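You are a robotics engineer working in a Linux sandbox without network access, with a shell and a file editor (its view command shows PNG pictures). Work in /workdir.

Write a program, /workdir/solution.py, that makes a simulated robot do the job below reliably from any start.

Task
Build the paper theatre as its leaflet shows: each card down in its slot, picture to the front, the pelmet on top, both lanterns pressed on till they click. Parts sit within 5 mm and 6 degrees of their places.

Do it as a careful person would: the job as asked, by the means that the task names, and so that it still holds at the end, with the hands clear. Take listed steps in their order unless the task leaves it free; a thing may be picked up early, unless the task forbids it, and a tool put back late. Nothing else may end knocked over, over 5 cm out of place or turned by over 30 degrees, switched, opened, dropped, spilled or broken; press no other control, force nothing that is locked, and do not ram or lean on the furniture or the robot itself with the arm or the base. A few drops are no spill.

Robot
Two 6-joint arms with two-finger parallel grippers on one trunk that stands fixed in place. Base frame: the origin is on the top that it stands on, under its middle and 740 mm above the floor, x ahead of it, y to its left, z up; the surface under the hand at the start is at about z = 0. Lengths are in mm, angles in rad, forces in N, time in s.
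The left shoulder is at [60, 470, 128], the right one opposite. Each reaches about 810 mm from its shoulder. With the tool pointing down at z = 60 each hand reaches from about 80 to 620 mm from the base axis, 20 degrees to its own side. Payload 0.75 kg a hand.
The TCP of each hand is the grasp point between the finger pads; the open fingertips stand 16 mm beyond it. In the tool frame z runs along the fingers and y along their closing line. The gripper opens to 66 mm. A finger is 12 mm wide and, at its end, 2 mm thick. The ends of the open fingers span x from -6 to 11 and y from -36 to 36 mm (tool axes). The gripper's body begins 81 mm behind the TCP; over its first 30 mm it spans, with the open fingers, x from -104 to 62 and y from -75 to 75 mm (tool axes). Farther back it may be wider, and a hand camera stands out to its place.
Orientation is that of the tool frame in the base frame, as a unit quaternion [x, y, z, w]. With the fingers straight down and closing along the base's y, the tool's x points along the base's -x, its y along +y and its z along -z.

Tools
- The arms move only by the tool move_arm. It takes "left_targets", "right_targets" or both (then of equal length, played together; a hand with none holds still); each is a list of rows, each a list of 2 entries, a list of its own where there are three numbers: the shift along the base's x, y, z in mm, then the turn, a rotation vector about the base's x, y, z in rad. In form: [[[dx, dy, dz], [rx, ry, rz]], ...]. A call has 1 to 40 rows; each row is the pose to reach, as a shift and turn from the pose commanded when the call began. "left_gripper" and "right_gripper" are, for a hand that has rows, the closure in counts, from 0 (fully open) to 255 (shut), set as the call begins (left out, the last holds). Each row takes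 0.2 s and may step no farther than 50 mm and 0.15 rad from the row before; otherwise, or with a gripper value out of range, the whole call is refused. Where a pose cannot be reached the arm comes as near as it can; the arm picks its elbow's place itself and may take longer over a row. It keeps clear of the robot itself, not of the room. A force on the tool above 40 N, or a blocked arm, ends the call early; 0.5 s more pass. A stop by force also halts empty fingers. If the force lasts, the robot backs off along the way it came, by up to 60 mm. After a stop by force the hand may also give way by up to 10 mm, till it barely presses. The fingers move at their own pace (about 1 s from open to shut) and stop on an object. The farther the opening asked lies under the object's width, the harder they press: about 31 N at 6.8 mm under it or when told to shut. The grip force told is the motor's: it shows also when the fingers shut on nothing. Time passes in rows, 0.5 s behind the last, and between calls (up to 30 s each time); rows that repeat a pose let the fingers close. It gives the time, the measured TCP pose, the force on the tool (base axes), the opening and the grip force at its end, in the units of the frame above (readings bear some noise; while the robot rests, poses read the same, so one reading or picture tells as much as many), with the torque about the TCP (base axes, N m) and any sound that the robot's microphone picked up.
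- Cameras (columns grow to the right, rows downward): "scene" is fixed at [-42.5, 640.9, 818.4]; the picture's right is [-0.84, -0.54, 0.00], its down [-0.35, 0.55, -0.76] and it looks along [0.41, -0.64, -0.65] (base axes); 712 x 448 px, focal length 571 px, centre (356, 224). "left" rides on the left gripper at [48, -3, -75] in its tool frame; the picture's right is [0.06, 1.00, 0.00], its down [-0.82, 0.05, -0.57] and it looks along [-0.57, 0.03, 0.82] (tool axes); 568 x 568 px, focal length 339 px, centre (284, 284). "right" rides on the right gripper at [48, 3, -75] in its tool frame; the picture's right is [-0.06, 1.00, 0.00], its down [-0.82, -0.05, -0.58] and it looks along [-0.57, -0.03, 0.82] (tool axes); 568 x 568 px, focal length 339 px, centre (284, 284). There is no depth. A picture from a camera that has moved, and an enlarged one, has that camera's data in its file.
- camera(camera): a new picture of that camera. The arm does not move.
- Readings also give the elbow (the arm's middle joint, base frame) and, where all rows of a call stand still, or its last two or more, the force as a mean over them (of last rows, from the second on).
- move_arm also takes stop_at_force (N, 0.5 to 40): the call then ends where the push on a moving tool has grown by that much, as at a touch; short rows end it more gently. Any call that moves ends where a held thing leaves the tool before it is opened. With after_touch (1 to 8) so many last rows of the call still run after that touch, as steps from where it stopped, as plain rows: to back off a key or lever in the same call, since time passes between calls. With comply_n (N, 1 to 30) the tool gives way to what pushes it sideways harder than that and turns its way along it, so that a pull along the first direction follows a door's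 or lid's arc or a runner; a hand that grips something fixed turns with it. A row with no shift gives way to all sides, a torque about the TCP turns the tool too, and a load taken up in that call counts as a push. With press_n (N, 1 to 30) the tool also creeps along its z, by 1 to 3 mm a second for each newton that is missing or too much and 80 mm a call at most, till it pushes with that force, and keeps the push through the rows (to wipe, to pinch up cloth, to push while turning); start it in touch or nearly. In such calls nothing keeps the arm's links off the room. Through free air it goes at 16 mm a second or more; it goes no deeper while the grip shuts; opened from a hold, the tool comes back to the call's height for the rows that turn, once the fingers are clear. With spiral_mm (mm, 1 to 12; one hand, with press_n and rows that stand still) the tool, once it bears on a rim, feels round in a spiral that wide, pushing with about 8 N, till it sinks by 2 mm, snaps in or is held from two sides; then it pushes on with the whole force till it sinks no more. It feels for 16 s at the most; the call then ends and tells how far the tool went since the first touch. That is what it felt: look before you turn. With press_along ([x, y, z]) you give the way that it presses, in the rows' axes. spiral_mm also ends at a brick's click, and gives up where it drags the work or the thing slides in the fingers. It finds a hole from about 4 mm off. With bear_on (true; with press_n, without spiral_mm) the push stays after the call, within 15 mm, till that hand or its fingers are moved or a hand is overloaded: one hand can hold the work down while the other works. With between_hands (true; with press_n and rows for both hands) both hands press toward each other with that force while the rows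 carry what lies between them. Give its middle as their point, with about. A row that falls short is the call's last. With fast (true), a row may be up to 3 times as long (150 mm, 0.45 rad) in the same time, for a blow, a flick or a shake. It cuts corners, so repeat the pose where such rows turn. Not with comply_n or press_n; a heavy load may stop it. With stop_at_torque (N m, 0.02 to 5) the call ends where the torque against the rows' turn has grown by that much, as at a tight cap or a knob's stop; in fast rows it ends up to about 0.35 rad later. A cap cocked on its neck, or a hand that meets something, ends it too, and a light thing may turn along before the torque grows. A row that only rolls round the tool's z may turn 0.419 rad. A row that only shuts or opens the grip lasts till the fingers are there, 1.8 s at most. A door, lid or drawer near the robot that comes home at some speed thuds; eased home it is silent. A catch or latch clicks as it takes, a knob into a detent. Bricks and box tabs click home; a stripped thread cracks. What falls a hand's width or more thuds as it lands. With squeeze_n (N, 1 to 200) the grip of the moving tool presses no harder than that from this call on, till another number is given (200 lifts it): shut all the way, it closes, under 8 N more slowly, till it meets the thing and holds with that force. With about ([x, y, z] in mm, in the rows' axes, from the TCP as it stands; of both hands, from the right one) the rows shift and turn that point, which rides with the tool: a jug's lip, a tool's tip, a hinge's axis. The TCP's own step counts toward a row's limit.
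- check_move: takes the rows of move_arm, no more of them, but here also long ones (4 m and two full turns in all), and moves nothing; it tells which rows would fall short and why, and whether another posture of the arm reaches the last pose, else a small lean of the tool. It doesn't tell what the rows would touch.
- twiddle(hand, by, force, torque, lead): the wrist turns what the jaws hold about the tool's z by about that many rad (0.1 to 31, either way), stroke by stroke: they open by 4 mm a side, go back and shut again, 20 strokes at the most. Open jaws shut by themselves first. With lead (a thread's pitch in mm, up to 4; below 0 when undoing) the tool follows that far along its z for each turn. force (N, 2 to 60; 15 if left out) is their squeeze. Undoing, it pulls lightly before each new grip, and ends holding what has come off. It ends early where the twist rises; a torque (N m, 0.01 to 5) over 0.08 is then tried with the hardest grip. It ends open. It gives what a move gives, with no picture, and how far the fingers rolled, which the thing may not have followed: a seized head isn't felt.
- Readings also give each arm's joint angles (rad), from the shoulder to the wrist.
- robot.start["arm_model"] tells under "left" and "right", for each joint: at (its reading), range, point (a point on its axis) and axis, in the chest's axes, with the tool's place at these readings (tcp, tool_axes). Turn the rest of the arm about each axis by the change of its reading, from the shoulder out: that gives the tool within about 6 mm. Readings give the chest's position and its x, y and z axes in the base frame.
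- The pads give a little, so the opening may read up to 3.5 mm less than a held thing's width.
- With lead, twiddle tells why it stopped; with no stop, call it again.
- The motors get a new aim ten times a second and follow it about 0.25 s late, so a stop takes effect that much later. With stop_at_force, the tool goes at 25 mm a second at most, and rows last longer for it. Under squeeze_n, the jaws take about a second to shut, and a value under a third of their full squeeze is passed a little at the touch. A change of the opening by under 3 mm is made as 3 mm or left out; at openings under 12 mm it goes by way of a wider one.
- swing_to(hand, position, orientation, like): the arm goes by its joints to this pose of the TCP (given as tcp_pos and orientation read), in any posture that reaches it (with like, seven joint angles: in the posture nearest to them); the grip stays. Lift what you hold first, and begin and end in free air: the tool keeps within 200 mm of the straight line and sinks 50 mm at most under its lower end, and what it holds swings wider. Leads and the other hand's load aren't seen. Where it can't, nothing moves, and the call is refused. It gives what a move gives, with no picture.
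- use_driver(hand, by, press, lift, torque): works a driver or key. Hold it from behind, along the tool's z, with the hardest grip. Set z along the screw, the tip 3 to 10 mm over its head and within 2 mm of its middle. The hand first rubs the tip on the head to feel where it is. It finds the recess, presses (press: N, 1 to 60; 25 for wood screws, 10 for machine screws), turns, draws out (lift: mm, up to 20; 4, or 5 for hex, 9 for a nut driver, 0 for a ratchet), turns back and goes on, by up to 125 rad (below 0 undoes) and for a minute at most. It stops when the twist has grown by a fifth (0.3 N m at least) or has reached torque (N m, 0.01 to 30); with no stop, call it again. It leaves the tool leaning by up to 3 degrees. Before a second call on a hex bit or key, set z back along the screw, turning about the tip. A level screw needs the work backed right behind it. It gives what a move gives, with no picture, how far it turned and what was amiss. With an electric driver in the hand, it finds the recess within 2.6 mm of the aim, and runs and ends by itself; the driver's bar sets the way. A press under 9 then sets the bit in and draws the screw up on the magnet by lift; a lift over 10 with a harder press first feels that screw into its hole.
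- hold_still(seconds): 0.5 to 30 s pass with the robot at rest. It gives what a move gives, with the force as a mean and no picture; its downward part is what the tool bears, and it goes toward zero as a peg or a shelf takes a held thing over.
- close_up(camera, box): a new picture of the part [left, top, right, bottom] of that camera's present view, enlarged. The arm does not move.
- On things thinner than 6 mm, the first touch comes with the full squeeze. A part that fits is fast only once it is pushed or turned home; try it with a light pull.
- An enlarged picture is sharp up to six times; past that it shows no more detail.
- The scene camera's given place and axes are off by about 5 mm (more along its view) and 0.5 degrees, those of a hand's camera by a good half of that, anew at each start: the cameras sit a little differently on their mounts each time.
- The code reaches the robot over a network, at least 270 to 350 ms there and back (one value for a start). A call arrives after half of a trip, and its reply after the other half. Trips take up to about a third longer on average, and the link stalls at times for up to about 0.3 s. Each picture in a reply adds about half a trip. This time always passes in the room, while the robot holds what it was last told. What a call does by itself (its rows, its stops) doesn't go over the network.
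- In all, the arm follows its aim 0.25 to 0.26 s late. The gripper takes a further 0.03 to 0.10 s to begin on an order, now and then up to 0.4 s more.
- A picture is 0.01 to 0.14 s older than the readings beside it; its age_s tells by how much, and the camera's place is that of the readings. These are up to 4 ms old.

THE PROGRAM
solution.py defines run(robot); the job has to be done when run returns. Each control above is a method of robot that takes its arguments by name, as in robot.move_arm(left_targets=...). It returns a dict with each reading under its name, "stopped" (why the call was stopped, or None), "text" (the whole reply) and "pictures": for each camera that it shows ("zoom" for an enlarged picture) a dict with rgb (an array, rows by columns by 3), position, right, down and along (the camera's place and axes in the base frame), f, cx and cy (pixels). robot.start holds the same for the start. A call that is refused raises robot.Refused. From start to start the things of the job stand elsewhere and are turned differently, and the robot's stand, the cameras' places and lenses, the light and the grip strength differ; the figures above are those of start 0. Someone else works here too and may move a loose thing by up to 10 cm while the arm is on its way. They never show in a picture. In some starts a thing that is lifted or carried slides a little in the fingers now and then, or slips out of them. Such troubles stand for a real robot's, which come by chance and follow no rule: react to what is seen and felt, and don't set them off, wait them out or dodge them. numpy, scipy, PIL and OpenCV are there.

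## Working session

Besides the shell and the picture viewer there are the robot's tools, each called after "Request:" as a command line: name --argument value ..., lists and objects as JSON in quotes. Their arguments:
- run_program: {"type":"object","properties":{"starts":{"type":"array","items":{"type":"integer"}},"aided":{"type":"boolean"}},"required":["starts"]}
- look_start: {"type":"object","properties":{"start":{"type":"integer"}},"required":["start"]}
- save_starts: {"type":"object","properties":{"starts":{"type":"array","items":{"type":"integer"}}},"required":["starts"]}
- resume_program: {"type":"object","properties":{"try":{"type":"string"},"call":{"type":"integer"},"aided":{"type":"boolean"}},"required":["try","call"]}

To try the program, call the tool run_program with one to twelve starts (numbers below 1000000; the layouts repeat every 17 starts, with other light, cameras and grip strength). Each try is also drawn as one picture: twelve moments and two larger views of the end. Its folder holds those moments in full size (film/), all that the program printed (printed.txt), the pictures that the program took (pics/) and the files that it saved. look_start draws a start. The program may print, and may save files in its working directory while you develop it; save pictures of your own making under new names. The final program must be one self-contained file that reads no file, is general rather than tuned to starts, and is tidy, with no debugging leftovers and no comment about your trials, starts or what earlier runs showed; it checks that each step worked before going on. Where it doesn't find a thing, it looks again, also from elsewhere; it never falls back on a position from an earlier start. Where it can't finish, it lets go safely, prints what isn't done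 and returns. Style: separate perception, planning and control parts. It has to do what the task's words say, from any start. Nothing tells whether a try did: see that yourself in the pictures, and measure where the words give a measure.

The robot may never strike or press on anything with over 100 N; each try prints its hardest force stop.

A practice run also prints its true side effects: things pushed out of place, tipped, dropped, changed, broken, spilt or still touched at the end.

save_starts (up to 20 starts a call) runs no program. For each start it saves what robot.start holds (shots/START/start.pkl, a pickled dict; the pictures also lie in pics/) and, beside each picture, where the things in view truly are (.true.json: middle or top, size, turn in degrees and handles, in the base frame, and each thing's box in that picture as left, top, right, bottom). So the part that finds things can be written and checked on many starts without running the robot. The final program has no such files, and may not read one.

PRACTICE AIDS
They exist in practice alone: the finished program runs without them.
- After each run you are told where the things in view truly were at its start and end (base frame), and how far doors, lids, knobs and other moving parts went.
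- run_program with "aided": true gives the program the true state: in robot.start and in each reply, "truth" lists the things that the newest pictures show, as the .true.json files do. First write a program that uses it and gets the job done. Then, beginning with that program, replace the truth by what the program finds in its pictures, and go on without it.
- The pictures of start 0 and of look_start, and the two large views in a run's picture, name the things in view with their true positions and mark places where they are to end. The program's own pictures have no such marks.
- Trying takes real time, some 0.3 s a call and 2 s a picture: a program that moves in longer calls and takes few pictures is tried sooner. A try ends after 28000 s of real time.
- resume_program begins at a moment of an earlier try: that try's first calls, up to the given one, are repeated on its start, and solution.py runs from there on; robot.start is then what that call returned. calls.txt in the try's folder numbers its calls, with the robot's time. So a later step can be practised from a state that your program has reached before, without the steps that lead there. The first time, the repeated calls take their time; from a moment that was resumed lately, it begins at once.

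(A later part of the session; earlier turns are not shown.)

```bash
cd /workdir && cat src/c_solid.py src/d_kit.py src/e_vision.py
```

```text
@dataclass
class Solid:
    """A convex body."""
    planes: np.ndarray
    corners: np.ndarray

    @staticmethod
    def round(points):
        hull = ConvexHull(np.asarray(points, float))
        return Solid(np.unique(hull.equations.round(3), axis=0), hull.points[hull.vertices])

    def moved(self, matrix):
        return Solid(self.planes @ inverse(matrix), apply(matrix, self.corners))

    def skin(self, step):
        """Points along the body's edges and across its faces."""
        pairs = {tuple(sorted(pair)) for face in ConvexHull(self.corners).simplices
                 for pair in itertools.combinations(face, 2)}
        points = np.r_[self.corners, Edges.of([self.corners[list(pair)] for pair in pairs], step).points]
        return points[np.unique((points / step).round(), axis=0, return_index=True)[1]]

    def distance(self, points, limit):
        """How far the nearest of the points is, up to the limit."""
        near = points[((points > self.corners.min(0) - limit) & (points < self.corners.max(0) + limit)).all(1)]
        return (near @ self.planes[:, :3].T + self.planes[:, 3]).max(1).min(initial=limit)

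    def hides(self, eye, points, margin):
        """Whether the body, grown by the margin, stands between the eye and each point."""
        room = margin - self.planes[:, :3] @ eye - self.planes[:, 3]
        rate = (points - eye) @ self.planes[:, :3].T
        crossing = room / np.where(np.abs(rate) < 1e-9, 1e-9, rate)
        enters = np.where(rate < 0, crossing, 0).max(1)
        leaves = np.where(rate >= 0, crossing, 1).min(1)
        return np.maximum(enters, 0) < np.minimum(leaves, 1)


def box(x, y, z):
    return np.array(list(itertools.product(x, y, z)), float)


PAINT, GREEN, HUE = range(3)    # the tones of a picture: its darkest channel, its green, and green against red


@dataclass
class Edges:
    """Points on edges, with the edges' directions. Seen from outside, the side that is darker in the edge's tone
    lies to the left."""
    points: np.ndarray
    along: np.ndarray
    floor: np.ndarray
    tone: np.ndarray

    @staticmethod
    def of(lines, step, floor=0.0, tone=PAINT):
        """Samples polylines. The floor is the share of the bright side's tone under which all counts as dark."""
        points, along = [], []
        for line in lines:
            line = np.asarray(line, float)
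            for start, end in zip(line, line[1:]):
                count = max(1, round(np.linalg.norm(end - start) / step))
                points += [start + (end - start) * (i + 0.5) / count for i in range(count)]
                along += [unit(end - start)] * count
        return Edges(np.array(points), np.array(along), np.full(len(points), floor), np.full(len(points), tone))

    def __add__(self, other):
        return Edges(*map(np.concatenate, zip(vars(self).values(), vars(other).values())))

    def __getitem__(self, chosen):
        return Edges(*(column[chosen] for column in vars(self).values()))

    def __len__(self):
        return len(self.points)

    def seen_from(self, eye, solids, margin=1.0):
        hidden = [solid.hides(eye, self.points, margin) for solid in solids]
        return ~np.any(hidden, axis=0) if hidden else np.ones(len(self), bool)

    def moved(self, matrix):
        return replace(self, points=apply(matrix, self.points), along=self.along @ matrix[:3, :3].T)
# ======================================================================================================
# The kit and the hand. A card's frame lies at the middle of its shoulders, with its picture toward -x.
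# Outlines are given as (right, up) on the picture; a board's frame lies at the middle of its top.
# ======================================================================================================

TAB_DEPTH = 12.0
STAGE_TOP, RACK_TOP = 22.0, 16.0


def on_face(line, x):
    return np.array([(x, -right, up) for right, up in line], float)


def closed(line):
    return line + line[:1]


def symmetric(right_half):
    return closed(right_half + [(-right, up) for right, up in right_half[::-1]])


def grass(half_width):
    return [(half_width, 0), (half_width, 3), (half_width - 4, 5.2)]


def star(right, up, radius):
    angles = np.arange(11) * np.pi / 5
    return list([right, up] + np.c_[np.sin(angles), np.cos(angles)] * radius * np.resize([1, 0.42], (11, 1)))


def ring(radius, height):
    angles = np.arange(32) * np.pi / 16
    return np.c_[radius * np.cos(angles), radius * np.sin(angles), np.full(32, height)]


class Card:
    """A kind of card: its painted outlines, the length of its tab and where fingertips may take it."""
    foot, depth = -Z * TAB_DEPTH, TAB_DEPTH    # its lowest point, and how far that goes in
    tilts, yaws = np.radians(range(0, 49, 8)), [0.0]

    def __init__(self, name, paint, tab, grips, thickness=3.0):
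        self.name, self.tab, self.grips, self.thickness = name, tab, on_face(grips, 0), thickness
        self.opening = thickness + (11 if grips[0][1] < 90 and thickness < 5 else 20)
        outline = np.vstack(paint)
        self.height = outline[:, 1].max()
        self.edges = Edges.of([on_face(line, -self.thickness / 2) for line in paint], np.ptp(outline, axis=0).sum() / 70)
        faces = np.r_[on_face(outline, -self.thickness / 2), on_face(outline, self.thickness / 2)]
        self.solid = Solid.round(faces)
        self.skin = np.r_[self.solid.skin(8), box([0], [-tab / 2, 0, tab / 2], [-TAB_DEPTH])]
        tab_line = [(-tab / 2, 0), (-tab / 2, -TAB_DEPTH), (tab / 2, -TAB_DEPTH), (tab / 2, 0)]
        self.border = Edges.of([on_face(line, 0) for line in (paint[0], tab_line)], 0.5).points


FLOWER_BED = Card('flower bed', [symmetric([
    (56, 0), (56, 11), (53.6, 15.7), (48, 17.8), (42.7, 16), (39.5, 18.8), (36, 19.7), (32.5, 18.8), (29.4, 16.1),
    (24, 17.8), (18.6, 16.1), (15.5, 18.8), (12, 19.7), (8.5, 18.8), (5.4, 16.1), (1.5, 17.6)])],
    90, [(0, 7), (-24, 7), (24, 7)])
GOOSE = Card('goose', [
    [(-5, 5.8), (-12, 5.2), (-16, 3), (-16, 0)] + grass(16) + [(3, 5.9), (2.9, 11.6), (5, 12.4), (9.7, 15.6), (12.1, 21),
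     (12.6, 27), (11.6, 34), (11.3, 41), (11.9, 45), (18.4, 46.4), (13.2, 48.9), (11.7, 51.4), (8.8, 52.4), (5.3, 50.7),
     (3.2, 47), (3.4, 38), (3, 30.6), (1.4, 27.8), (-4, 26.6), (-12, 26.3), (-18.6, 27.1), (-16.3, 20.4), (-12.2, 15.1),
     (-4.9, 11.6), (-5, 5.8)],
    closed([(-13, 23.6), (-9, 18.5), (-4, 16.3), (0, 16), (3.5, 18), (5, 21.3), (2, 23.5), (-4, 24.7)]),
    [(1.1, 11.3), (1.1, 5.9), (-3.1, 5.9), (-3.1, 11.3)]],
    24, [(7.5, 30)])
OWL = Card('owl', [symmetric(grass(16) + [
    (6.1, 5.7), (6.1, 9.4), (10, 12.5), (12.6, 17.2), (14.5, 15.9), (17.5, 16), (19.2, 19.5), (18.7, 24), (16.3, 29),
    (12.8, 31.2), (10.8, 35.2), (6.8, 39.2), (1.1, 53.3), (2.4, 55.5), (1.2, 57.7)])],
    26, [(0, 32)])
CAKE = Card('cake', [symmetric([
    (13, 0), (13, 3), (3, 3), (3, 11.8), (20, 11.8), (20, 15), (17, 15), (17, 29.7), (12, 29.7), (12, 42.7),
    (7.5, 42.7), (7.5, 52.7), (1.3, 52.7), (1.3, 62), (2, 65.5), (0.7, 68.5)])],
    20, [(0, 38)])
HILLS = Card('hills', [closed([
    (-84, 0), (84, 0), (84, 38.7), (73, 42.2), (60, 44.8), (45, 45.8), (30, 44.7), (16, 41.5), (4, 37), (-6, 44),
    (-17, 49.3), (-30, 52.8), (-42, 53.7), (-56, 52.5), (-70, 48.2), (-84, 40)])],
    130, [(-40, 36), (42, 30), (-60, 34), (62, 28)])
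FIR = Card('fir tree', [symmetric(grass(16.2) + [
    (3, 6), (3, 15.3), (22.6, 16.8), (11.2, 34.2), (19.2, 35), (9.9, 51.5), (15.2, 52.2), (7.8, 67.8), (10.7, 68.3),
    (0.1, 99.8)])],
    28, [(0, 72)])
BLOSSOM = Card('blossom tree', [closed([(-4.7, 5.9), (-10.2, 5.2), (-14.2, 3), (-14.2, 0)] + grass(14.2) + [
    (4.7, 5.9), (3.2, 20), (3.1, 50.4), (9.3, 50), (14.3, 51.8), (17.8, 57), (17.8, 62.7), (14.7, 68.3), (14.2, 76),
    (15.8, 79.5), (16.2, 85.2), (13, 90.4), (7.4, 93.3), (2.4, 92.5), (-1.9, 89.9), (-7.6, 90), (-11.9, 88.8),
    (-15.9, 85.2), (-16.9, 79.5), (-15.2, 74), (-14.9, 67), (-17.8, 60.8), (-17.6, 55.2), (-14.4, 50.2), (-8.8, 48),
    (-3.1, 49), (-3.2, 20)])],
    22, [(0, 74), (0, 80)])
SKY = Card('night sky', [symmetric([(84, 0), (84, 111), (82, 116), (77, 118)])], 150, [(0, 98), (-45, 98), (45, 98)])
DRAPE = [(-11.2, 0), (11.2, 0), (9.5, 12), (7, 25), (3, 36), (2.4, 40), (2.7, 44), (5.5, 51), (13, 66), (20, 84),
         (24.5, 98), (26.6, 109), (26.8, 122), (-11.2, 122)]
LEFT_CURTAIN = Card('left curtain', [closed(DRAPE)], 18, [(5, 102)])
RIGHT_CURTAIN = Card('right curtain', [closed([(-right, up) for right, up in DRAPE[::-1]])], 18, [(-5, 102)])
PELMET = Card('pelmet', [
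    symmetric([(100, -9.4), (100, 14), (43, 14), (38, 20.3), (30, 25), (20, 28), (8, 29.8)]),
    [(100, 9.8), (-100, 9.8)], [(-100, 12.4), (100, 12.4)], star(22, 17, 3.5), star(-22, 17, 3.5)],
    200, [(0, 8)], 11.0)
PELMET_SLOT, PELMET_PLACE = (-35, 0, 0), (-60, 0, LEFT_CURTAIN.height)
CURTAIN_SPAN = 156.0    # between the middles of the curtains' tops


class Lantern:
    """Its frame lies at the middle of its base, with z toward its cap."""
    name, thickness, opening, height = 'lantern', 16.0, 28.0, 21.0
    foot, depth = np.zeros(3), 8.0
    grips, tilts, yaws = [Z * 5.0], [0.0], np.radians(range(0, 360, 30))
    body = np.r_[ring(8, 0), ring(8, 14.1)]
    cap = [np.r_[ring(8, 14.1), ring(3.6, 18.5)], np.r_[ring(3.6, 18.5), ring(2, 21)]]
    solid = Solid.round(np.r_[body[::4], cap[1][32::4]])
    skin, edges = solid.corners, Edges.of([ring(9, 2), ring(9, 12)], 2)


LANTERN = Lantern()

# The leaflet's cards in its order: the kind, its rack and its slot there, and its slot on the stage.
CARD_STEPS = [
    (FLOWER_BED, 0, (-85, 0), (-36, 0)),
    (GOOSE, 0, (-35, -70), (-12, 25)),
    (OWL, 0, (-35, 70), (-12, -25)),
    (CAKE, 0, (-35, 0), (12, 0)),
    (HILLS, 0, (20, 0), (36, 0)),
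    (FIR, 1, (20, 0), (12, 50)),
    (FIR, 1, (85, -75), (12, -50)),
    (BLOSSOM, 1, (20, 70), (-12, 70)),
    (BLOSSOM, 1, (20, -70), (-12, -70)),
    (SKY, 0, (85, 0), (60, 0)),
    (LEFT_CURTAIN, 1, (85, 5), (-60, 83)),
    (RIGHT_CURTAIN, 1, (85, 75), (-60, -83)),
]
PEGS, PEG_RADIUS = [(-60, 34), (-60, -34)], 3.0


def slot_rim(card, x, y):
    half = card.tab / 2
    sides = [[(x + sign * 2.9, y - sign * half, 0), (x + sign * 2.9, y + sign * half, 0)] for sign in (1, -1)]
    ends = [[(x + sign * across, y + sign * (half + 1.8), 0) for across in (1.5, -1.5)] for sign in (1, -1)]
    return Edges.of(sides, min(6, card.tab / 6), floor=0.55) + Edges.of(ends, 1.5, floor=0.55)


class Board:
    """The stage or a rack."""

    def __init__(self, name, depth, width, height):
        self.name, self.height = name, height
        x, y = depth / 2, width / 2
        self.rim = Edges.of([closed([(-x, -y, 0), (-x, y, 0), (x, y, 0), (x, -y, 0)])], 7)
        self.solid = Solid.round(box([-x, x], [-y, y], [-height, 0]))


STAGE = Board('stage', 150, 206, STAGE_TOP)
SLOT_RIMS = functools.reduce(Edges.__add__, [slot_rim(card, *slot) for card, _, _, slot in CARD_STEPS])
RACK = Board('rack', 200, 210, RACK_TOP)

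# The hand, in the tool's frame. A finger's y is counted from its place at the opening.
FINGERTIP = np.array([2.6, -0.6, 16])
FINGER_LINES = [[(13.4, 13.6, -12), (7.9, 2.5, 14.5)], [(6, 0.05, 16), (-1.5, 0.05, 15.8)],
                [(-2.83, 0.21, 14), (-22.4, 5.62, -40)]]
FINGER = Solid.round(np.r_[box([-2.3, 7.6], [0, 2], [16]), box([-23, 21], [5.6, 25], [-40]),
                           box([-28, 28], [7, 26], [-52]), box([-22, 22], [8, 26], [-74])])
HAND_BODY = [Solid.round(box(*sides)) for sides in (
    ([-26, 24], [-77, 77], [-100, -74]), ([-112, -35], [-30, 30], [-142, -97]), ([-40, 36], [-36, 36], [-230, -100]))]
HAND_CAMERA = Solid.round(box([20, 64], [-14, 14], [-94, -72]))
FINGER_SKIN = FINGER.skin(5)
BODY_SKIN = np.vstack([solid.skin(12) for solid in HAND_BODY + [HAND_CAMERA]])
MIRROR = np.diag([1.0, -1, 1, 1])


def finger_edges(opening):
    lines = [np.array(line) + Y * opening / 2 for line in FINGER_LINES]
    return Edges.of(lines + [apply(MIRROR, line[::-1]) for line in lines], 2)


def finger_solids(tool, opening):
    return [FINGER.moved(tool @ side @ pose(Y * opening / 2)) for side in (np.eye(4), MIRROR)]


def hand_solids(tool, opening):
    return finger_solids(tool, opening) + [solid.moved(tool) for solid in HAND_BODY + [HAND_CAMERA]]


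def hand_skin(opening):
    finger = FINGER_SKIN + Y * opening / 2
    return np.r_[finger, apply(MIRROR, finger), BODY_SKIN]
# ======================================================================================================
# Perception: fitting known outlines to pictures
# ======================================================================================================

BARE_CARD = np.array([1.0, 0.83, 0.6], np.float32)   # the colour of unpainted card; any paint is darker in a channel
DIRECTIONS = 16


class View:
    """A picture and the pose of the camera that took it."""

    def __init__(self, picture, camera):
        self.rgb = picture['rgb'].astype(np.float32)
        smooth = cv2.GaussianBlur(self.rgb, (0, 0), 0.7)
        hue = np.clip((smooth[..., 1] + 3) / (smooth[..., 0] + 3), 0.5, 1) ** 3
        self.tones = np.dstack([(smooth / BARE_CARD).min(2), smooth[..., 1], 250 * hue])
        self.focal, self.centre = picture['f'], np.array([picture['cx'], picture['cy']])
        self.size = np.array(self.rgb.shape[1::-1])
        self.camera = camera
        self.maps = {}

    def pixels(self, local):
        """Where points of the camera's frame appear."""
        return self.centre + self.focal * local[..., :2] / np.maximum(local[..., 2:], 1.0)

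    def project(self, points):
        return self.pixels(apply(inverse(self.camera), points))

    def point_at(self, pixel, height):
        """The point at this height that a pixel shows."""
        ray = self.camera[:3, :3] @ np.r_[(pixel - self.centre) / self.focal, 1]
        return self.camera[:3, 3] + ray * (height - self.camera[2, 3]) / ray[2]

    def holds(self, pixels, border=4):
        return ((pixels > border) & (pixels < self.size - border)).all(-1)

    def trace(self, edges, relative):
        """The pixels of edges that have this pose in the camera's frame, and the normals toward their bright side."""
        pixels = self.pixels(apply(relative, edges.points))
        along = unit(self.pixels(apply(relative, edges.points + 0.1 * edges.along)) - pixels)
        return pixels, along[:, ::-1] * [-1, 1]

    def edge_maps(self, tone, shrink):
        """For each direction, how much the shrunk picture brightens that way, smeared a little."""
        if (tone, shrink) not in self.maps:
            small = cv2.resize(self.tones[..., tone], None, fx=1 / shrink, fy=1 / shrink, interpolation=cv2.INTER_AREA)
            down, right = np.gradient(small) / (cv2.dilate(small, np.ones((5, 5))) + 25)
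            maps = self.maps[tone, shrink] = []
            for angle in np.arange(DIRECTIONS) * 2 * np.pi / DIRECTIONS:
                cos, sin = np.cos(angle), np.sin(angle)
                rise = (right * cos + down * sin - 0.7 * np.abs(down * cos - right * sin) - 0.01) / 0.06
                maps.append(cv2.GaussianBlur(np.clip(rise, 0, 1).astype(np.float32), (0, 0), 1.0))
        return self.maps[tone, shrink]

    def search(self, outlines, tones, reach, shrink=1):
        """Slides each traced outline over the picture. Gives for each its best score and shift."""
        reach = int(np.ceil(reach / shrink))
        side = 2 * reach + 1
        maps = {tone: [np.pad(edge_map, side) for edge_map in self.edge_maps(tone, shrink)] for tone in set(tones)}
        found = []
        for pixels, normals in outlines:
            inside = self.holds(pixels, (1 - reach) * shrink)
            corners = np.floor(pixels[inside] / shrink).astype(int) + side - reach
            turns = np.round(np.arctan2(*normals[inside].T[::-1]) * DIRECTIONS / (2 * np.pi)).astype(int)
            scores = np.zeros((side, side), np.float32)
            for (column, row), tone, direction in zip(corners, tones[inside], turns % DIRECTIONS):
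                scores += maps[tone][direction][row:row + side, column:column + side]
            row, column = np.unravel_index(scores.argmax(), scores.shape)
            found.append((scores[row, column] / max(len(pixels), 1), (np.array([column, row]) - reach) * shrink))
        return found

    def contrast(self, pixels, normal, offsets):
        """How sharply the colour changes, in whatever way, at these offsets along a normal from each pixel."""
        colour = np.log(cv2.GaussianBlur(self.rgb, (0, 0), 0.6) + 12)
        sideways = normal[::-1] * [1, -1]
        probes = pixels[:, None] + offsets[:, None] * normal - 0.5
        change = sum(sign * cv2.remap(colour, (probes + 0.7 * sign * normal + k * sideways).astype(np.float32), None,
                                      cv2.INTER_CUBIC, borderMode=cv2.BORDER_REPLICATE)
                     for k in (-1.5, 0, 1.5) for sign in (1, -1)) / 3
        strength = np.linalg.norm(change, axis=2) + 2 * change.std(axis=2)
        return strength / (strength.max(1, keepdims=True) + 0.1)

    def snap(self, edges, pixels, normals, radius):
        """How far along each normal the picture's own edge lies, and whether there is one."""
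        offsets = np.arange(-2 * radius - 2, 2 * radius + 2.01, 0.25)
        probes = pixels[:, None] + offsets[:, None] * normals[:, None] - 0.5
        sideways = (normals[:, ::-1] * [1, -1])[:, None]
        profile = sum(cv2.remap(self.tones, (probes + k * sideways).astype(np.float32), None, cv2.INTER_CUBIC,
                                borderMode=cv2.BORDER_REPLICATE) for k in (-1, 0, 1))[np.arange(len(edges)), :, edges.tone] / 3
        bright = profile.max(1, keepdims=True)
        raw, profile = profile / (bright + 15), np.maximum(profile, edges.floor[:, None] * bright) / (bright + 15)
        rise, offsets = np.maximum(profile[:, 8:] - profile[:, :-8], 0), offsets[4:-4]
        peak = np.arange(len(edges)), (rise * np.exp(-0.5 * (offsets / radius) ** 2)).argmax(1)
        weight = rise ** 2 * (np.abs(offsets - offsets[peak[1]][:, None]) <= 1.6) + 1e-12
        cut_off = (profile - raw)[peak] / ((profile - raw + 0.01)[peak] + rise[peak])    # shifts a blurred edge
        return (weight * offsets).sum(1) / weight.sum(1) - 1.2 * cut_off, rise[peak] > 0.07


@dataclass
class Sight:
    """Edges in a view. `place` maps the unknowns to the edges' pose in the camera's frame."""
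    view: View
    edges: Edges
    place: object

    def trace(self, unknowns):
        return self.view.trace(self.edges, self.place(unknowns))

    def pixels(self, unknowns):
        return self.view.pixels(apply(self.place(unknowns), self.edges.points))


@dataclass
class Fit:
    unknowns: np.ndarray
    doubt: np.ndarray    # the covariance of the unknowns
    shares: list         # for each sight, the share of its points that lie on an edge of the picture


def descend(misses, unknowns, spreads, noise):
    """A few robust Gauss-Newton steps, with a prior about zero."""
    for _ in range(4):
        miss = misses(unknowns)
        slopes = np.array([misses(unknowns + step) - miss for step in np.diag(spreads * 1e-3)]).T * 1e3
        weight = 1 / (noise ** 2 + miss ** 2)
        doubt = np.linalg.inv(slopes.T @ (weight[:, None] * slopes) + np.eye(len(spreads)))
        unknowns = unknowns - spreads * (doubt @ (slopes.T @ (weight * miss) + unknowns / spreads))
    return unknowns, doubt * np.outer(spreads, spreads)


def refine(sights, spreads, unknowns=None, radius=4.0):
    """Draws the edges onto those of the pictures, from about this many pixels away."""
    spreads = np.asarray(spreads, float)
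    unknowns = np.zeros(len(spreads)) if unknowns is None else unknowns
    for radius in np.r_[np.geomspace(radius, 1.5, 5), 1.5]:
        targets = []
        for sight in sights:
            pixels, normals = sight.trace(unknowns)
            offsets, strong = sight.view.snap(sight.edges, pixels, normals, radius)
            targets.append((pixels + offsets[:, None] * normals, normals, strong & sight.view.holds(pixels)))

        def misses(values):
            return [((sight.pixels(values) - pixels) * normals).sum(1)[used]
                    for sight, (pixels, normals, used) in zip(sights, targets)]

        unknowns, doubt = descend(lambda values: np.concatenate(misses(values)), unknowns, spreads, radius / 2.5)
    shares = [(np.abs(miss) < 1.5).sum() / max(sight.view.holds(sight.pixels(unknowns)).sum(), 1)
              for sight, miss in zip(sights, misses(unknowns))]
    return Fit(unknowns, doubt, shares)


def locate(sight, spreads, guesses, reach, shrink=1, tries=1):
    """Searches round each guess of the unknowns, within this many pixels, and refines the most promising."""
    spreads, fits = np.asarray(spreads, float), []
    found = sight.view.search([sight.trace(guess) for guess in guesses], sight.edges.tone, reach, shrink)
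    for index in np.argsort([-score for score, _ in found])[:tries]:
        guess = np.asarray(guesses[index], float)
        targets = sight.pixels(guess) + found[index][1]
        step, _ = descend(lambda values: (sight.pixels(guess + values) - targets).ravel(),
                          np.zeros(len(spreads)), spreads, 2.0 * reach)
        fits.append(refine([sight], spreads, guess + step, 2.5 * shrink + 1.5))
    return max(fits, key=lambda fit: fit.shares[0] * sight.view.holds(sight.pixels(fit.unknowns)).sum())
```

```bash
cd /workdir && cat src/f_percept.py src/f_percept2.py
```

```text
# ======================================================================================================
# Perception: the arms' true poses, and the things on the table
# ======================================================================================================


def placement(x, y, yaw, height):
    return pose([x, y, height], turn(Z * yaw))


def level(board, height=STAGE_TOP):
    return placement(*board[:2, 3], rotvec_of(board[:3, :3])[2], height)


class Calibration:
    """Where an arm's tool and camera truly are, given the angles that its motors read."""
    SPREADS = np.r_[[0.07] * 6, spread(3, 0.6), spread(1.5, 0.3)]

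    def __init__(self, chain, mount):
        self.chain, self.mount = chain, mount
        self.adopt(np.zeros(18))

    def adopt(self, errors):
        self.offsets, self.base, self.flange = errors[:6], twist(errors[6:12]), twist(errors[12:])

    def tool(self, joints):
        return self.base @ self.chain.forward(joints + self.offsets) @ self.flange

    def camera(self, joints):
        return self.tool(joints) @ self.mount

    def joints(self, tool, seed):
        solved = self.chain.solve(inverse(self.base) @ tool @ inverse(self.flange), seed + self.offsets)
        return None if solved is None else solved - self.offsets

    def learn_mount(self, view, opening):
        """Finds the camera's place on the hand from the outline of the fingers."""
        sight = Sight(view, finger_edges(opening), lambda error: inverse(self.mount @ twist(error)))
        fit = refine([sight], spread([2, 2, 4], 0.3), radius=14)
        if fit.shares[0] > 0.7:
            self.mount = self.mount @ twist(fit.unknowns)
        return fit.shares[0] > 0.7

    def learn_arm(self, sightings, stage):
        """Fits the arm's errors to sightings of the stage. Gives the stage's pose and each sighting's misfit."""
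        guess = np.r_[stage[:2, 3], rotvec_of(stage[:3, :3])[2]]
        weights = [np.linalg.cholesky(np.linalg.inv(0.1 * doubt + np.diag(spread(0.15, 0.03) ** 2))).T
                   for _, _, doubt in sightings]

        def misfits(values):
            self.adopt(values[3:] * self.SPREADS)
            board = placement(*(guess + values[:3] * [100, 100, 1]), STAGE_TOP)
            return board, np.array([weight @ gap(np.eye(4), inverse(board @ camera) @ self.camera(joints))
                                    for (joints, camera, _), weight in zip(sightings, weights)])

        best = least_squares(lambda values: np.r_[misfits(values)[1].ravel(), values], np.zeros(21), ftol=1e-4).x
        board, misfit = misfits(best)
        return board, np.linalg.norm(misfit, axis=1)


def visible(view, edges, where, solids):
    """Those edges of a thing at this pose that no solid hides from the camera."""
    return edges[edges.moved(where).seen_from(view.camera[:3, 3], solids)]


def sight_of(view, edges, where):
    """A sight whose unknowns shift and turn the thing in its own frame."""
    relative = inverse(view.camera) @ where
    return Sight(view, edges, lambda change: relative @ twist(change))


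def pixels_per_mm(view, where):
    return view.focal / np.linalg.norm(where[:3, 3] - view.camera[:3, 3])


def planar_guesses(spacing, count, yaw_deg, heights=(0,)):
    steps = spacing * (np.arange(count) - (count - 1) / 2)
    return [np.array([x, y, z, 0, 0, yaw]) for x in steps for y in steps for z in heights
            for yaw in np.radians(3 * np.arange(-(yaw_deg // 3), yaw_deg // 3 + 1))]


def discover_stage(view, near):
    """The stage's rough pose, searched for widely by a camera whose own pose is only roughly known."""
    sight = sight_of(view, SLOT_RIMS[::2], near)
    fit = locate(sight, spread([200, 200, 15], [4, 4, 30]), planar_guesses(110, 5, 30, (-12, 12)),
                 70 * pixels_per_mm(view, near), shrink=2, tries=6)
    in_view = view.holds(sight.pixels(fit.unknowns)).mean()
    return near @ twist(fit.unknowns) if fit.shares[0] * in_view > 0.6 else None


def sight_stage(view, stage, solids):
    """The camera's pose in the frame of the bare stage, with its covariance, or None."""
    sight = Sight(view, visible(view, SLOT_RIMS, stage, solids),
                  lambda error: inverse(view.camera @ twist(error)) @ stage)
    guesses = [np.r_[0, 0, depth, 0, 0, roll] for depth in (-12, 0, 12) for roll in np.radians(np.arange(-9, 9.1, 1.5))]
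    fit = locate(sight, spread(12, 4), guesses, 70, tries=2)
    if fit.shares[0] * view.holds(sight.pixels(fit.unknowns)).sum() < 0.6 * len(SLOT_RIMS):
        return None
    return inverse(sight.place(fit.unknowns)), fit.doubt


def stage_edges(eye, solids):
    """The stage's edges that show from a point in its frame. Its top is brighter than its sides, and it is redder
    than the open table, in shadow too."""
    rim = STAGE.rim
    facing = ((eye - rim.points) * np.cross(Z, rim.along)).sum(1) > 0
    near, outline = rim[facing], rim[~facing & (rim.along[:, 0] == 0)] + rim[facing].moved(pose(-Z * STAGE_TOP))
    edges = (SLOT_RIMS + replace(near, floor=near.floor + 0.7)
             + replace(outline, along=-outline.along, floor=outline.floor + 0.7, tone=np.full(len(outline), HUE)))
    return edges[edges.seen_from(eye, solids)]


def find_stage(view, near, solids, reach):
    """The stage's pose as this camera has it, or None."""
    to_stage = inverse(near)
    edges = stage_edges(apply(to_stage, view.camera[:3, 3]), [solid.moved(to_stage) for solid in solids])
    edges = edges[view.holds(view.project(apply(near, edges.points)), -reach * pixels_per_mm(view, near) * (reach > 10))]
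    if len(edges) < 20:
        return None
    found, share = find_board(view, edges, near, reach, min(reach // 2, 21))
    note('  stage', gap(near, found) * [1, 1, 1, 57, 57, 57], share, len(edges))
    return found if share > 0.5 else None


def rack_edges(number):
    edges = RACK.rim
    for card, rack, slot, _ in CARD_STEPS:
        if rack == number:
            edges += card.edges[::4].moved(pose([*slot, 0]))
    return edges


def find_board(view, edges, near, reach, yaw_deg):
    """The pose of a level board that lies within this reach of where it is expected, and the share of it seen."""
    count = int(np.ceil(reach / 55))
    fit = locate(sight_of(view, edges, near), spread([reach, reach, 1.0], [0.2, 0.2, yaw_deg + 1]),
                 planar_guesses(110, count, yaw_deg), min(reach, 70) * pixels_per_mm(view, near),
                 shrink=1 if count == 1 else 2, tries=count ** 2)
    found = near @ twist(fit.unknowns)
    return found, fit.shares[0] * view.holds(view.project(apply(found, edges.points))).mean()


def find_standing(view, card, near, solids, reach=6):
    """The pose of a card that stands in a slot, where it may lean, and the share of it seen; None where it is hidden."""
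    edges = visible(view, card.edges, near, solids)
    if len(edges) < 25:
        return near, None
    guesses = [np.r_[0, 0, 0, 0, lean, 0] for lean in np.radians(np.arange(-3, 3.1, 0.5))]
    fit = locate(sight_of(view, edges, near), spread([0.5, 1, 1], [0.7, 2, 0.7]), guesses, reach * pixels_per_mm(view, near))
    return near @ twist(fit.unknowns), fit.shares[0]


def find_held(view, card, tool, hold, solids):
    """The pose of a card in the tool's frame, and the share of it seen. It can slide and swing between the fingers."""
    pinch = apply(inverse(hold), FINGERTIP)
    relative = inverse(view.camera) @ tool @ hold

    def slid(change):
        return pose(pinch + change[:3], turn(change[3:])) @ pose(-pinch)

    edges = visible(view, card.edges, tool @ hold, solids)
    if len(edges) < 25:
        return hold, 0.0
    guesses = [np.r_[0, 0, 0, swing, 0, 0] for swing in np.radians(np.arange(-20, 20.1, 2))]
    fit = locate(Sight(view, edges, lambda change: relative @ slid(change)), spread([0.3, 2, 3], [10, 0.1, 0.1]), guesses,
                 14 * pixels_per_mm(view, tool @ hold), shrink=2, tries=2)
    return hold @ slid(fit.unknowns), fit.shares[0]


def edge_on_lines(card, eye):
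    """The points of a card that make its lines in a view from nearly within its plane."""
    rays = (card.border - eye)[:, 1:]
    middle = unit(rays.mean(0))
    sectors = np.round(np.arctan2(rays @ (middle[::-1] * [1, -1]), rays @ middle) / 0.008)
    order = np.lexsort((np.linalg.norm(rays, axis=1), sectors))
    first = np.flatnonzero(np.diff(sectors[order], prepend=-np.inf))
    near, far = card.border[order[first]], card.border[order[np.r_[first[1:], 0] - 1]]
    face = X * card.thickness / 2 * np.sign(eye[0])
    return np.r_[near + face, near - face, (far + face)[:len(far) * (abs(eye[0]) > card.thickness / 2)]]


def find_plane(view, card, tool, hold, solids):
    """The card's pose in the tool's frame, with its plane as the hand's own camera sees it, edge on."""
    pinch, where = apply(inverse(hold), FINGERTIP), tool @ hold
    points = edge_on_lines(card, apply(inverse(where), view.camera[:3, 3]))
    pixels = view.project(apply(where, points))
    seen = view.holds(pixels, 12) & ~np.any([solid.hides(view.camera[:3, 3], apply(where, points), 0.3) for solid in solids], axis=0)
    points, pixels = points[seen], pixels[seen]
    across = view.project(apply(where, points + X)) - pixels
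    normal, offsets = unit(across.mean(0)), np.arange(-16, 16.01, 0.125)
    contrast = view.contrast(pixels, normal, offsets)
    levers = np.c_[np.ones(len(points)), points[:, 2] - pinch[2], pinch[1] - points[:, 1]] * (across @ normal)[:, None]
    spreads, best = np.array([0.8, 0.012, 0.012]), np.zeros(3)
    for width in (2.5, 0.4):
        trials = best + box(*[np.linspace(-width, width, 21)] * 3) * spreads
        columns = np.clip(np.round((trials @ levers.T - offsets[0]) * 8).astype(int), 0, len(offsets) - 1)
        scores = contrast[np.arange(len(points)), columns].mean(1)
        chosen = np.argmax(scores - 0.004 * ((trials / spreads) ** 2).sum(1))
        best = trials[chosen]
    note('  plane', best * [1, 57.3, 57.3], scores[chosen], len(points))
    return hold @ pose(pinch + X * best[0], turn([0, best[1], best[2]])) @ pose(-pinch), scores[chosen]
def ramp(values, start, end):
    return np.clip((values - start) / (end - start), 0, 1)


class LanternView:
    """How much each pixel of a view looks like a lantern's yellow body, and like its black cap, from -1 to 1."""

    def __init__(self, view):
        self.view, self.scale = view, int(np.ceil(1000 / view.focal))
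        enlarged = cv2.resize(cv2.GaussianBlur(view.rgb, (0, 0), 0.5), None, fx=self.scale, fy=self.scale)
        red, green, blue = (enlarged.transpose(2, 0, 1) + 3) / float(np.percentile(view.rgb[..., 0], 90))
        yellow = np.minimum.reduce([ramp(blue / green, 0.56, 0.34), ramp(np.abs(green / red - 0.8), 0.24, 0.14),
                                    ramp(green - blue, 0.1, 0.22)])
        self.vivid = (yellow > 0.5) & (green - blue > 0.3)    # the boards' shaded sides are a duller yellow
        self.looks = [2 * yellow - 1, 2 * ramp(red, 0.55, 0.3) - 1]

    def spots(self):
        """The middles of the yellow patches."""
        _, _, stats, middles = cv2.connectedComponentsWithStats(self.vivid.astype(np.uint8))
        return (middles[1:][stats[1:, cv2.CC_STAT_AREA] > 12 * self.scale ** 2] + 0.5) / self.scale

    def cover(self, where):
        """For the body and the cap of a lantern at this pose: the sum of the looks that it covers, and its area."""
        relative = inverse(self.view.camera) @ where
        outlines = [self.scale * self.view.pixels(apply(relative, points)).clip(-100, 700)
                    for points in [LANTERN.body] + LANTERN.cap]
        low = np.floor(np.vstack(outlines).min(0)) - 2
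        size = (np.vstack(outlines).max(0) + 3 - low).astype(int)
        masks = np.zeros((2, size[1], size[0]), np.uint8)
        for index in (0, 1, 2) if inverse(relative)[2, 3] > LANTERN.body[:, 2].max() else (1, 2, 0):
            hull = cv2.convexHull(np.round((outlines[index] - low - 0.5) * 16).astype(np.int32))
            for layer, mask in enumerate(masks):
                cv2.fillConvexPoly(mask, hull, int(layer == min(index, 1)), cv2.LINE_8, 4)
        seen = [cv2.warpAffine(looks, np.c_[np.eye(2), -low], size) for looks in self.looks]
        return (masks * seen).sum((1, 2), float) / self.scale ** 2, masks.sum((1, 2)) / self.scale ** 2


def climb(score, steps):
    """The values near zero that score best."""
    simplex = np.r_[np.zeros((1, len(steps))), np.diag(steps)]
    options = {'initial_simplex': simplex, 'xatol': 0.02, 'fatol': np.inf, 'maxfev': 300}
    return minimize(lambda values: -score(values), simplex[0], method='Nelder-Mead', options=options).x


def resting(x, y, floor, heading=None):
    """The pose of a lantern with the middle of its body here: standing, or lying with its cap this way."""
    if heading is None:
        return pose([x, y, floor])
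    return placement(x, y, heading, floor + LANTERN.thickness / 2) @ pose(-X * 7, turn(Y * np.pi / 2))


def fit_resting(looks, x, y, floor):
    """The pose of a lantern that rests near here, and how well it explains the picture."""
    def lying(heading):
        return lambda change: resting(x + change[0], y + change[1], floor, heading + change[2] / 10)

    def gain(where):
        return looks.cover(where)[0].sum()

    guesses = sorted(map(lying, np.arange(12) * np.pi / 6), key=lambda guess: -gain(guess(np.zeros(3))))
    poses = [guess(climb(lambda change: gain(guess(change)), [2, 2, 2])) for guess in guesses[:2]]
    change = climb(lambda change: gain(resting(x + change[0], y + change[1], floor)), [2, 2])
    best = max(poses + [resting(x + change[0], y + change[1], floor)], key=gain)
    gains, areas = looks.cover(best)
    return best, ((gains + 0.1 * areas.sum()) / (areas + 0.1 * areas.sum())).min()


def find_lanterns(view, floor_at, near, reach):
    """The poses of the lanterns that rest within this reach of a point, the clearest first."""
    looks, found = LanternView(view), []
    for spot, floor in itertools.product(looks.spots(), (STAGE_TOP, RACK_TOP, 0.0)):
        point = view.point_at(spot, floor + 7)
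        if floor_at(point) == floor and np.linalg.norm((point - near)[:2]) < reach:
            found.append(fit_resting(looks, *point[:2], floor))
            note('  lantern', apply(found[-1][0], Z * 7), found[-1][0][:3, 2], found[-1][1])
    poses = []
    for where, share in sorted(found, key=lambda entry: -entry[1]):
        if share > 0.3 and all(np.linalg.norm(where[:3, 3] - other[:3, 3]) > 15 for other in poses):
            poses.append(where)
    return poses


def find_held_lantern(views, tool, hold):
    """The pose of a lantern in the tool's frame, and how well it explains the views."""
    looks, pinch = [LanternView(view) for view in views], pose(apply(inverse(hold), FINGERTIP) + Z * 4)

    def slid(change):
        return hold @ pinch @ pose(change[:3], turn(X * change[3] / 10)) @ inverse(pinch)

    def gain(change):
        covered = [each.cover(tool @ slid(change))[0][0] / pixels_per_mm(each.view, tool @ hold) ** 2 for each in looks]
        return sum(covered) - 0.3 * change @ change

    change = climb(gain, [1, 1.5, 1.5, 1])
    change += climb(lambda more: gain(change + more), [0.4] * 4)
    gains, areas = looks[0].cover(tool @ slid(change))
    return slid(change), gains[0] / areas[0]


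def find_peg(view, near):
    """How far a peg stands from where it is expected, across the line of sight."""
    right = unit(np.cross(apply(inverse(near), view.camera[:3, 3]), -Z)) * PEG_RADIUS
    sides = Edges.of([[right + Z, right + Z * 7], [Z * 7 - right, Z - right]], 0.5)
    fit = refine([sight_of(view, sides, near)], spread([0.7, 0.7, 0.01], 0.001), radius=pixels_per_mm(view, near))
    note('  peg', fit.unknowns[:2], fit.shares[0])
    return near[:3, :3] @ fit.unknowns[:3] * (fit.shares[0] > 0.6)
```

```bash
cd /workdir && cat src/g_plan.py
```

```text
# ======================================================================================================
# Planning: where things are, how to take them and where to look from
# ======================================================================================================

ARM_SIGN = {'left': 1, 'right': -1}
FULL_OPENING = 66.0
HOVER = 4.0             # between a part and its place, before it goes in
HEADROOM = 20.0         # between a travelling hand and the tallest thing
ELBOW_ROOM = 555.0      # how far to either side an elbow may go, for the sake of the walls
TRUNK = Solid.round(np.r_[ring(40, 0), ring(40, 900)][::4])
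TABLE = Solid.round(box([-500, 1000], [-1000, 1000], [-50, 0]))
WALLS = [Solid.round(box([-500, 1000], [sign * 640, sign * 700], [0, 900])) for sign in (1, -1)]
ARM_BASES = [Solid.round(np.vstack(rings)[::4] + [60, sign * 470, 0]) for sign in (1, -1)
             for rings in ((ring(105, 0), ring(105, 10), ring(62, 82)), (ring(50, 82), ring(50, 160)))]
FIXTURES = [TRUNK, TABLE] + WALLS + ARM_BASES


class Trouble(Exception):
    """A step could not be done."""


@dataclass(eq=False)
class Thing:
    """A board on the table, or a part and the board that it stands on."""
    kind: object
    local: np.ndarray
    board: object = None

    @property
    def pose(self):
        return self.local if self.board is None else self.board.pose @ self.local

    @property
    def solid(self):
        return self.kind.solid.moved(self.pose)


class World:
    def __init__(self):
        self.stage, self.cards, self.pelmet, self.things, self.surveyed = None, [], None, [], False

    def floor_at(self, point):
        """The height of the board, or of the table, that lies under a point."""
        boards = [thing for thing in self.things if isinstance(thing.kind, Board)]
        return max([0.0] + [board.kind.height for board in boards if board.solid.distance(np.r_[point[:2], 8][None], 1) < 0])

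    def solids(self, *without):
        return [thing.solid for thing in self.things if thing not in without]

    def obstacles(self, *without):
        return FIXTURES + self.solids(*without)

    def free_slots(self):
        return [(card.kind, step[3]) for card, step in zip(self.cards, CARD_STEPS) if card.board is not self.stage]

    def ceiling(self):
        tallest = max(card.height for card, *_ in CARD_STEPS) + STAGE_TOP
        return max([tallest] + [solid.corners[:, 2].max() for solid in self.solids()]) + HEADROOM


def clearance(points, solids, limit=25.0):
    return min(solid.distance(points, limit) for solid in solids)


def between(start, end, step):
    """Poses along the straight way, without the first."""
    way = gap(start, end)
    count = max(1, int(np.ceil(max(np.linalg.norm(way[:3]), 300 * np.linalg.norm(way[3:])) / step)))
    return [nudged(start, way * i / count) for i in range(1, count + 1)]


def swept(skin, poses, step=15.0):
    along = poses[:1] + [at for start, end in zip(poses, poses[1:]) for at in between(start, end, step)]
    return np.vstack([apply(at, skin) for at in along])


def raised(tool, ceiling):
    """The tool's pose, straight up from this one, at which the whole hand is over the ceiling."""
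    return shifted(tool, Z * max(0.0, ceiling - apply(tool, FINGERTIP)[2] + 10))


def elbow_span(calibration, joints):
    return abs(calibration.chain.walk(joints)[1][2, 1])


def posture(calibration, tool):
    """The joint angles for a tool pose, or None. The elbow is up and bent, the wrist bent and off the waist's axis."""
    wrist = apply(tool, [0, 0, -200]) - calibration.chain.points[0]
    waist = np.arctan2(wrist[1], wrist[0])
    roll = (waist - np.arctan2(-tool[1, 0], -tool[0, 0]) + np.pi) % (2 * np.pi) - np.pi
    mirror = np.sign(calibration.chain.axes[0, 2])
    joints = calibration.joints(tool, np.array([mirror * waist, 0, 1.6, 0, 1.4, mirror * np.clip(roll, -2.8, 2.8)]))
    if joints is None or joints[2] < 0.55 or joints[4] < 0.3 or abs(joints[3]) > 1.6 or np.hypot(*wrist[:2]) < 70:
        return None
    limits = calibration.chain.limits
    within = (joints > limits[:, 0] + 0.12).all() and (joints < limits[:, 1] - 0.12).all()
    return joints if within and elbow_span(calibration, joints) < ELBOW_ROOM else None


def arm_points(calibration, joints):
    """A sparse cloud over the hand and along the arm's links."""
    _, places, _ = calibration.chain.walk(joints)
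    links = np.r_[np.linspace(places[1], places[2], 5), np.linspace(places[2], places[4], 8)]
    return np.r_[links, apply(calibration.tool(joints), hand_skin(FULL_OPENING)[::12])]


def apart(points, others):
    return cdist(points, others).min(initial=np.inf) > 65


def straight(calibration, joints, tools, step):
    """The joint angles that take the tool through these poses in straight lines."""
    path = []
    for start, end in zip([calibration.tool(joints)] + tools, tools):
        for tool in between(start, end, step):
            joints = calibration.joints(tool, joints)
            if joints is None:
                raise Trouble('an arm cannot reach that far')
            path.append(joints)
    return path


def route(world, calibration, start, goal):
    """The joint angles that take an empty hand from one posture to another, over everything where it has to."""
    obstacles, skin = world.obstacles(), hand_skin(FULL_OPENING)
    ends = [calibration.tool(start), calibration.tool(goal)]
    room = min([25] + [clearance(apply(tool, skin), obstacles, 35) - 8 for tool in ends])
    span = max(ELBOW_ROOM, elbow_span(calibration, start)) + 8
    ceilings = [0] * world.surveyed + [world.ceiling() + extra for extra in (0, 30, 70)]
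    for by_hub, ceiling in itertools.product((False, True), ceilings):
        try:
            up, down = [[joints] + straight(calibration, joints, [raised(tool, ceiling)], 40)
                        for joints, tool in zip((start, goal), ends)]
        except Trouble:
            continue
        halfway = (up[-1] + down[-1]) / 2
        stops = [up[-1]] + [np.r_[min(halfway[0], 0.9), -0.1, 1.6, 0, 1.6, halfway[5]]] * by_hub + [down[-1]]
        across = [joints for first, last in zip(stops, stops[1:])
                  for joints in np.linspace(first, last, int(np.abs(first - last).max() / 0.11) + 3)]
        path = up + across + down[::-1]
        if (clearance(swept(skin, [calibration.tool(joints) for joints in across], 30), obstacles) >= max(room, 12)
                and max(elbow_span(calibration, joints) for joints in path) < span):
            return [joints for before, joints in zip(path, path[1:]) if np.abs(joints - before).max() > 1e-4] or [goal]
    raise Trouble('an arm has no clear way')


def looking(calibration, target, azimuth_deg, elevation_deg, distance, lift_deg=0.0, roll_deg=0.0):
    """The tool pose whose camera sees the target from the front, or from this far round to the left of it."""
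    azimuth, elevation, lift, roll = np.radians([azimuth_deg, elevation_deg, lift_deg, roll_deg])
    along = np.array([np.cos(azimuth) * np.cos(elevation), -np.sin(azimuth) * np.cos(elevation), -np.sin(elevation)])
    right = unit(np.cross(Z, along))
    rotation = np.c_[right, np.cross(along, right), along] @ turn(Z * roll) @ turn(-X * lift)
    return pose(target - along * distance, rotation) @ inverse(calibration.mount)


def free_posture(world, calibration, tool):
    """The joint angles for a pose at which the hand and arm are well clear of everything, or None."""
    hand = apply(tool, hand_skin(FULL_OPENING))
    lowest = 60 if world.surveyed else world.ceiling()
    if hand[:, 0].min() < -70 or hand[:, 2].min() < lowest or clearance(hand, world.obstacles(), 35) < 35:
        return None
    joints = posture(calibration, tool)
    if joints is None or abs(joints[5]) > 2.4 or posture(calibration, raised(tool, world.ceiling())) is None:
        return None
    return joints if TRUNK.distance(arm_points(calibration, joints)[:13], 60) >= 60 else None


def vantages(world, calibration, edges, solids, avoid=np.zeros((0, 3)), elevations=(22, 34, 48),
             azimuths=range(-70, 71, 14)):
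    """Postures from which these edges are seen well, the best first. The arm keeps clear of the points to avoid."""
    target, ranked = (edges.points.min(0) + edges.points.max(0)) / 2, []
    for azimuth, elevation, distance in itertools.product(azimuths, elevations, (190, 240, 300, 370, 450)):
        eye = (looking(calibration, target, azimuth, elevation, distance) @ calibration.mount)[:3, 3]
        merit = edges.seen_from(eye, solids + [TRUNK]).mean() - (azimuth / 90) ** 2 - distance / 1500 - elevation / 250
        ranked += [(merit - abs(roll) / 1500, azimuth, elevation, distance, roll) for roll in (0, -55, 55)]
    for _, azimuth, elevation, distance, roll in sorted(ranked, reverse=True):
        tool = looking(calibration, target, azimuth, elevation, distance, 8, roll)
        eye = (tool @ calibration.mount)[:3, 3]
        if edges.seen_from(eye, finger_solids(tool, FULL_OPENING)).mean() < 0.85:
            continue
        joints = free_posture(world, calibration, tool)
        if joints is not None and apart(arm_points(calibration, joints), avoid):
            yield joints


def survey_postures(world, calibration, sign, stage):
    """Postures that see the stage from near by, each as unlike the earlier ones as may be."""
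    options = []
    for azimuth, elevation, roll in itertools.product((20, 45, 65, 80, 95, 110), (33, 43, 55, 70), (0, -40, 40)):
        tools = (looking(calibration, stage[:3, 3], sign * azimuth, elevation, distance, 10, roll)
                 for distance in (260, 300, 340, 390, 440))
        postures = (free_posture(world, calibration, tool) for tool in tools)
        options += itertools.islice((joints for joints in postures if joints is not None), 1)
    chosen = [np.mean(options, axis=0)]
    while options:
        novelty = cdist(options, chosen).min(1)
        chosen.append(options.pop(novelty.argmax() if len(chosen) > 1 else novelty.argmin()))
        yield chosen[-1]


def pinching(point, sign, tilt):
    """The tool's pose in a card's frame, with the fingertips at this point. The hand leans toward its own side."""
    rotation = turn(-X * sign * tilt) @ np.c_[sign * Y, sign * X, -Z]
    return pose(point, rotation) @ pose(-FINGERTIP)


@dataclass
class Transfer:
    """How a part goes from where it stands to its place."""
    side: str
    hold: np.ndarray     # the part's pose in the tool's frame
    start: np.ndarray    # the part's pose as it is taken
    height: float = 0.0          # of the part's frame while it is carried
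    taking: np.ndarray = None    # clouds of where the arm passes as it takes the part, and as it places it
    placing: np.ndarray = None

    def tool(self, where):
        return where @ inverse(self.hold)

    def aloft(self, where):
        return self.tool(shifted(where, Z * (self.height - where[2, 3])))


def access(world, calibration, tool, part, most=6.0):
    """How much room the hand has as it comes straight down to a pose, less a toll for a stretched or twisted arm,
    and the arm's postures there and above. None if it is out of reach."""
    path, postures = [tool, raised(tool, world.ceiling())], []
    for at in path:
        postures.append(posture(calibration, at))
        if postures[-1] is None:
            return None
    room = clearance(swept(hand_skin(part.kind.opening), path), world.obstacles(part), most)
    return room - 4 * max(0.0, 1.0 - min(joints[2] for joints in postures)) - 0.2 * abs(postures[0][5]), postures


def plan_transfer(world, calibrations, part, goal):
    """The arm, grip, tilt and carrying height that leave the most room."""
    kind, ranked = part.kind, []
    for (side, calibration), (rank, point), tilt in itertools.product(calibrations.items(), enumerate(kind.grips), kind.tilts):
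        grip = pinching(point, ARM_SIGN[side], tilt)
        placing = access(world, calibration, goal @ grip, part)
        for start in (part.pose @ pose(rotation=turn(Z * yaw)) for yaw in kind.yaws if placing):
            taking = access(world, calibration, start @ grip, part)
            if taking:
                merit = min(taking[0], placing[0]) + 0.1 * taking[0] - 3.6 * tilt - 0.3 * rank
                ranked.append((merit, Transfer(side, inverse(grip), start), taking[1], placing[1]))
    tallest = max(thing.solid.corners[:, 2].max() for thing in world.things if world.stage in (thing, thing.board))
    for _, transfer, taking, placing in sorted(ranked, key=lambda entry: -entry[0]):
        calibration = calibrations[transfer.side]
        load = np.r_[hand_skin(kind.opening)[::3], apply(transfer.hold, kind.skin)]
        for transfer.height in np.arange(tallest + TAB_DEPTH + 22, world.ceiling() + 45, 10):
            way = [transfer.aloft(transfer.start), transfer.aloft(goal)]
            if clearance(swept(load, way), world.obstacles(part)) >= 18:
                break
        aloft = [posture(calibration, tool) for tool in way]
        if all(joints is not None for joints in aloft):
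            transfer.taking = np.vstack([arm_points(calibration, joints) for joints in taking + aloft[:1]])
            transfer.placing = np.vstack([arm_points(calibration, joints) for joints in placing + aloft[1:]])
            return transfer
    raise Trouble(f'neither arm can take the {kind.name} to its place')


def upright(where):
    return where[2, 2] > 0.9


def clearings(world, part, room):
    """Spots on the table before the stage that have this much room."""
    spots = [apply(world.stage.pose, [x, y, -STAGE_TOP]) for x in (-125, -165) for y in (-40, -100, 0, 60, 150)]
    others = [solid for solid in world.obstacles(part) if solid is not TABLE]
    return [spot for spot in spots if clearance(np.array([spot + 10 * Z]), others, room) >= room]


def lying_grip(lean_deg, flip):
    """The tool's pose in the frame of a lying lantern, with the hand leaning toward its cap."""
    rotation = turn(Y * np.radians(lean_deg)) @ np.c_[flip * Z, -flip * Y, X]
    return pose(Z * 7 + 3.5 * rotation[:, 2], rotation) @ pose(-FINGERTIP)


def plan_righting(world, calibrations, part):
    """How to take a lying lantern and the pose to set it down in: steep enough to fall on its base, or else
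    lying again, where the hand can lean toward its cap."""
    obstacles = world.obstacles(part)

    def ease(side, tool):
        """Above zero where the hand can come down to this pose."""
        if clearance(apply(tool, BODY_SKIN), obstacles) < 10:
            return -1.0
        reached = access(world, calibrations[side], shifted(tool, Z * 3), part, 3)
        return reached[0] - 0.3 / reached[1][0][4] if reached else -1.0

    sides = sorted(calibrations, key=lambda side: -ARM_SIGN[side] * part.pose[1, 3])
    grips = [(lean, side, lying_grip(lean, flip)) for side in sides for lean in (45, 35, 25, 15, 0, -15, -30) for flip in (1, -1)]
    grips = [(lean, side, grip) for lean, side, grip in grips if ease(side, part.pose @ grip) > 0]
    ways = [(min(lean + tilt, 90), side, grip) for lean, side, grip in grips for tilt in (50, 40) if lean + tilt > 62]
    ways += [(0, side, grip) for lean, side, grip in sorted(grips, key=lambda entry: abs(entry[0]))]
    for rise, side, grip in ways:
        ranked = []
        for spot, heading in itertools.product(clearings(world, part, 40)[:3], LANTERN.yaws):
            goal = resting(*spot[:2], 0.0, heading) @ pose(Z * 7, turn(-Y * np.radians(rise))) @ pose(-Z * 7)
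            goal = shifted(goal, -Z * apply(goal, LANTERN.body)[:, 2].min())
            tools = [goal @ grip] if rise else [goal @ grip, goal @ lying_grip(35, -1)]
            ranked.append((min(ease(side, tool) for tool in tools), goal))
        merit, goal = max(ranked, key=lambda entry: entry[0], default=(0, None))
        if merit > 0:
            return Transfer(side, inverse(grip), part.pose), goal
    raise Trouble('a lantern lies out of reach')
```

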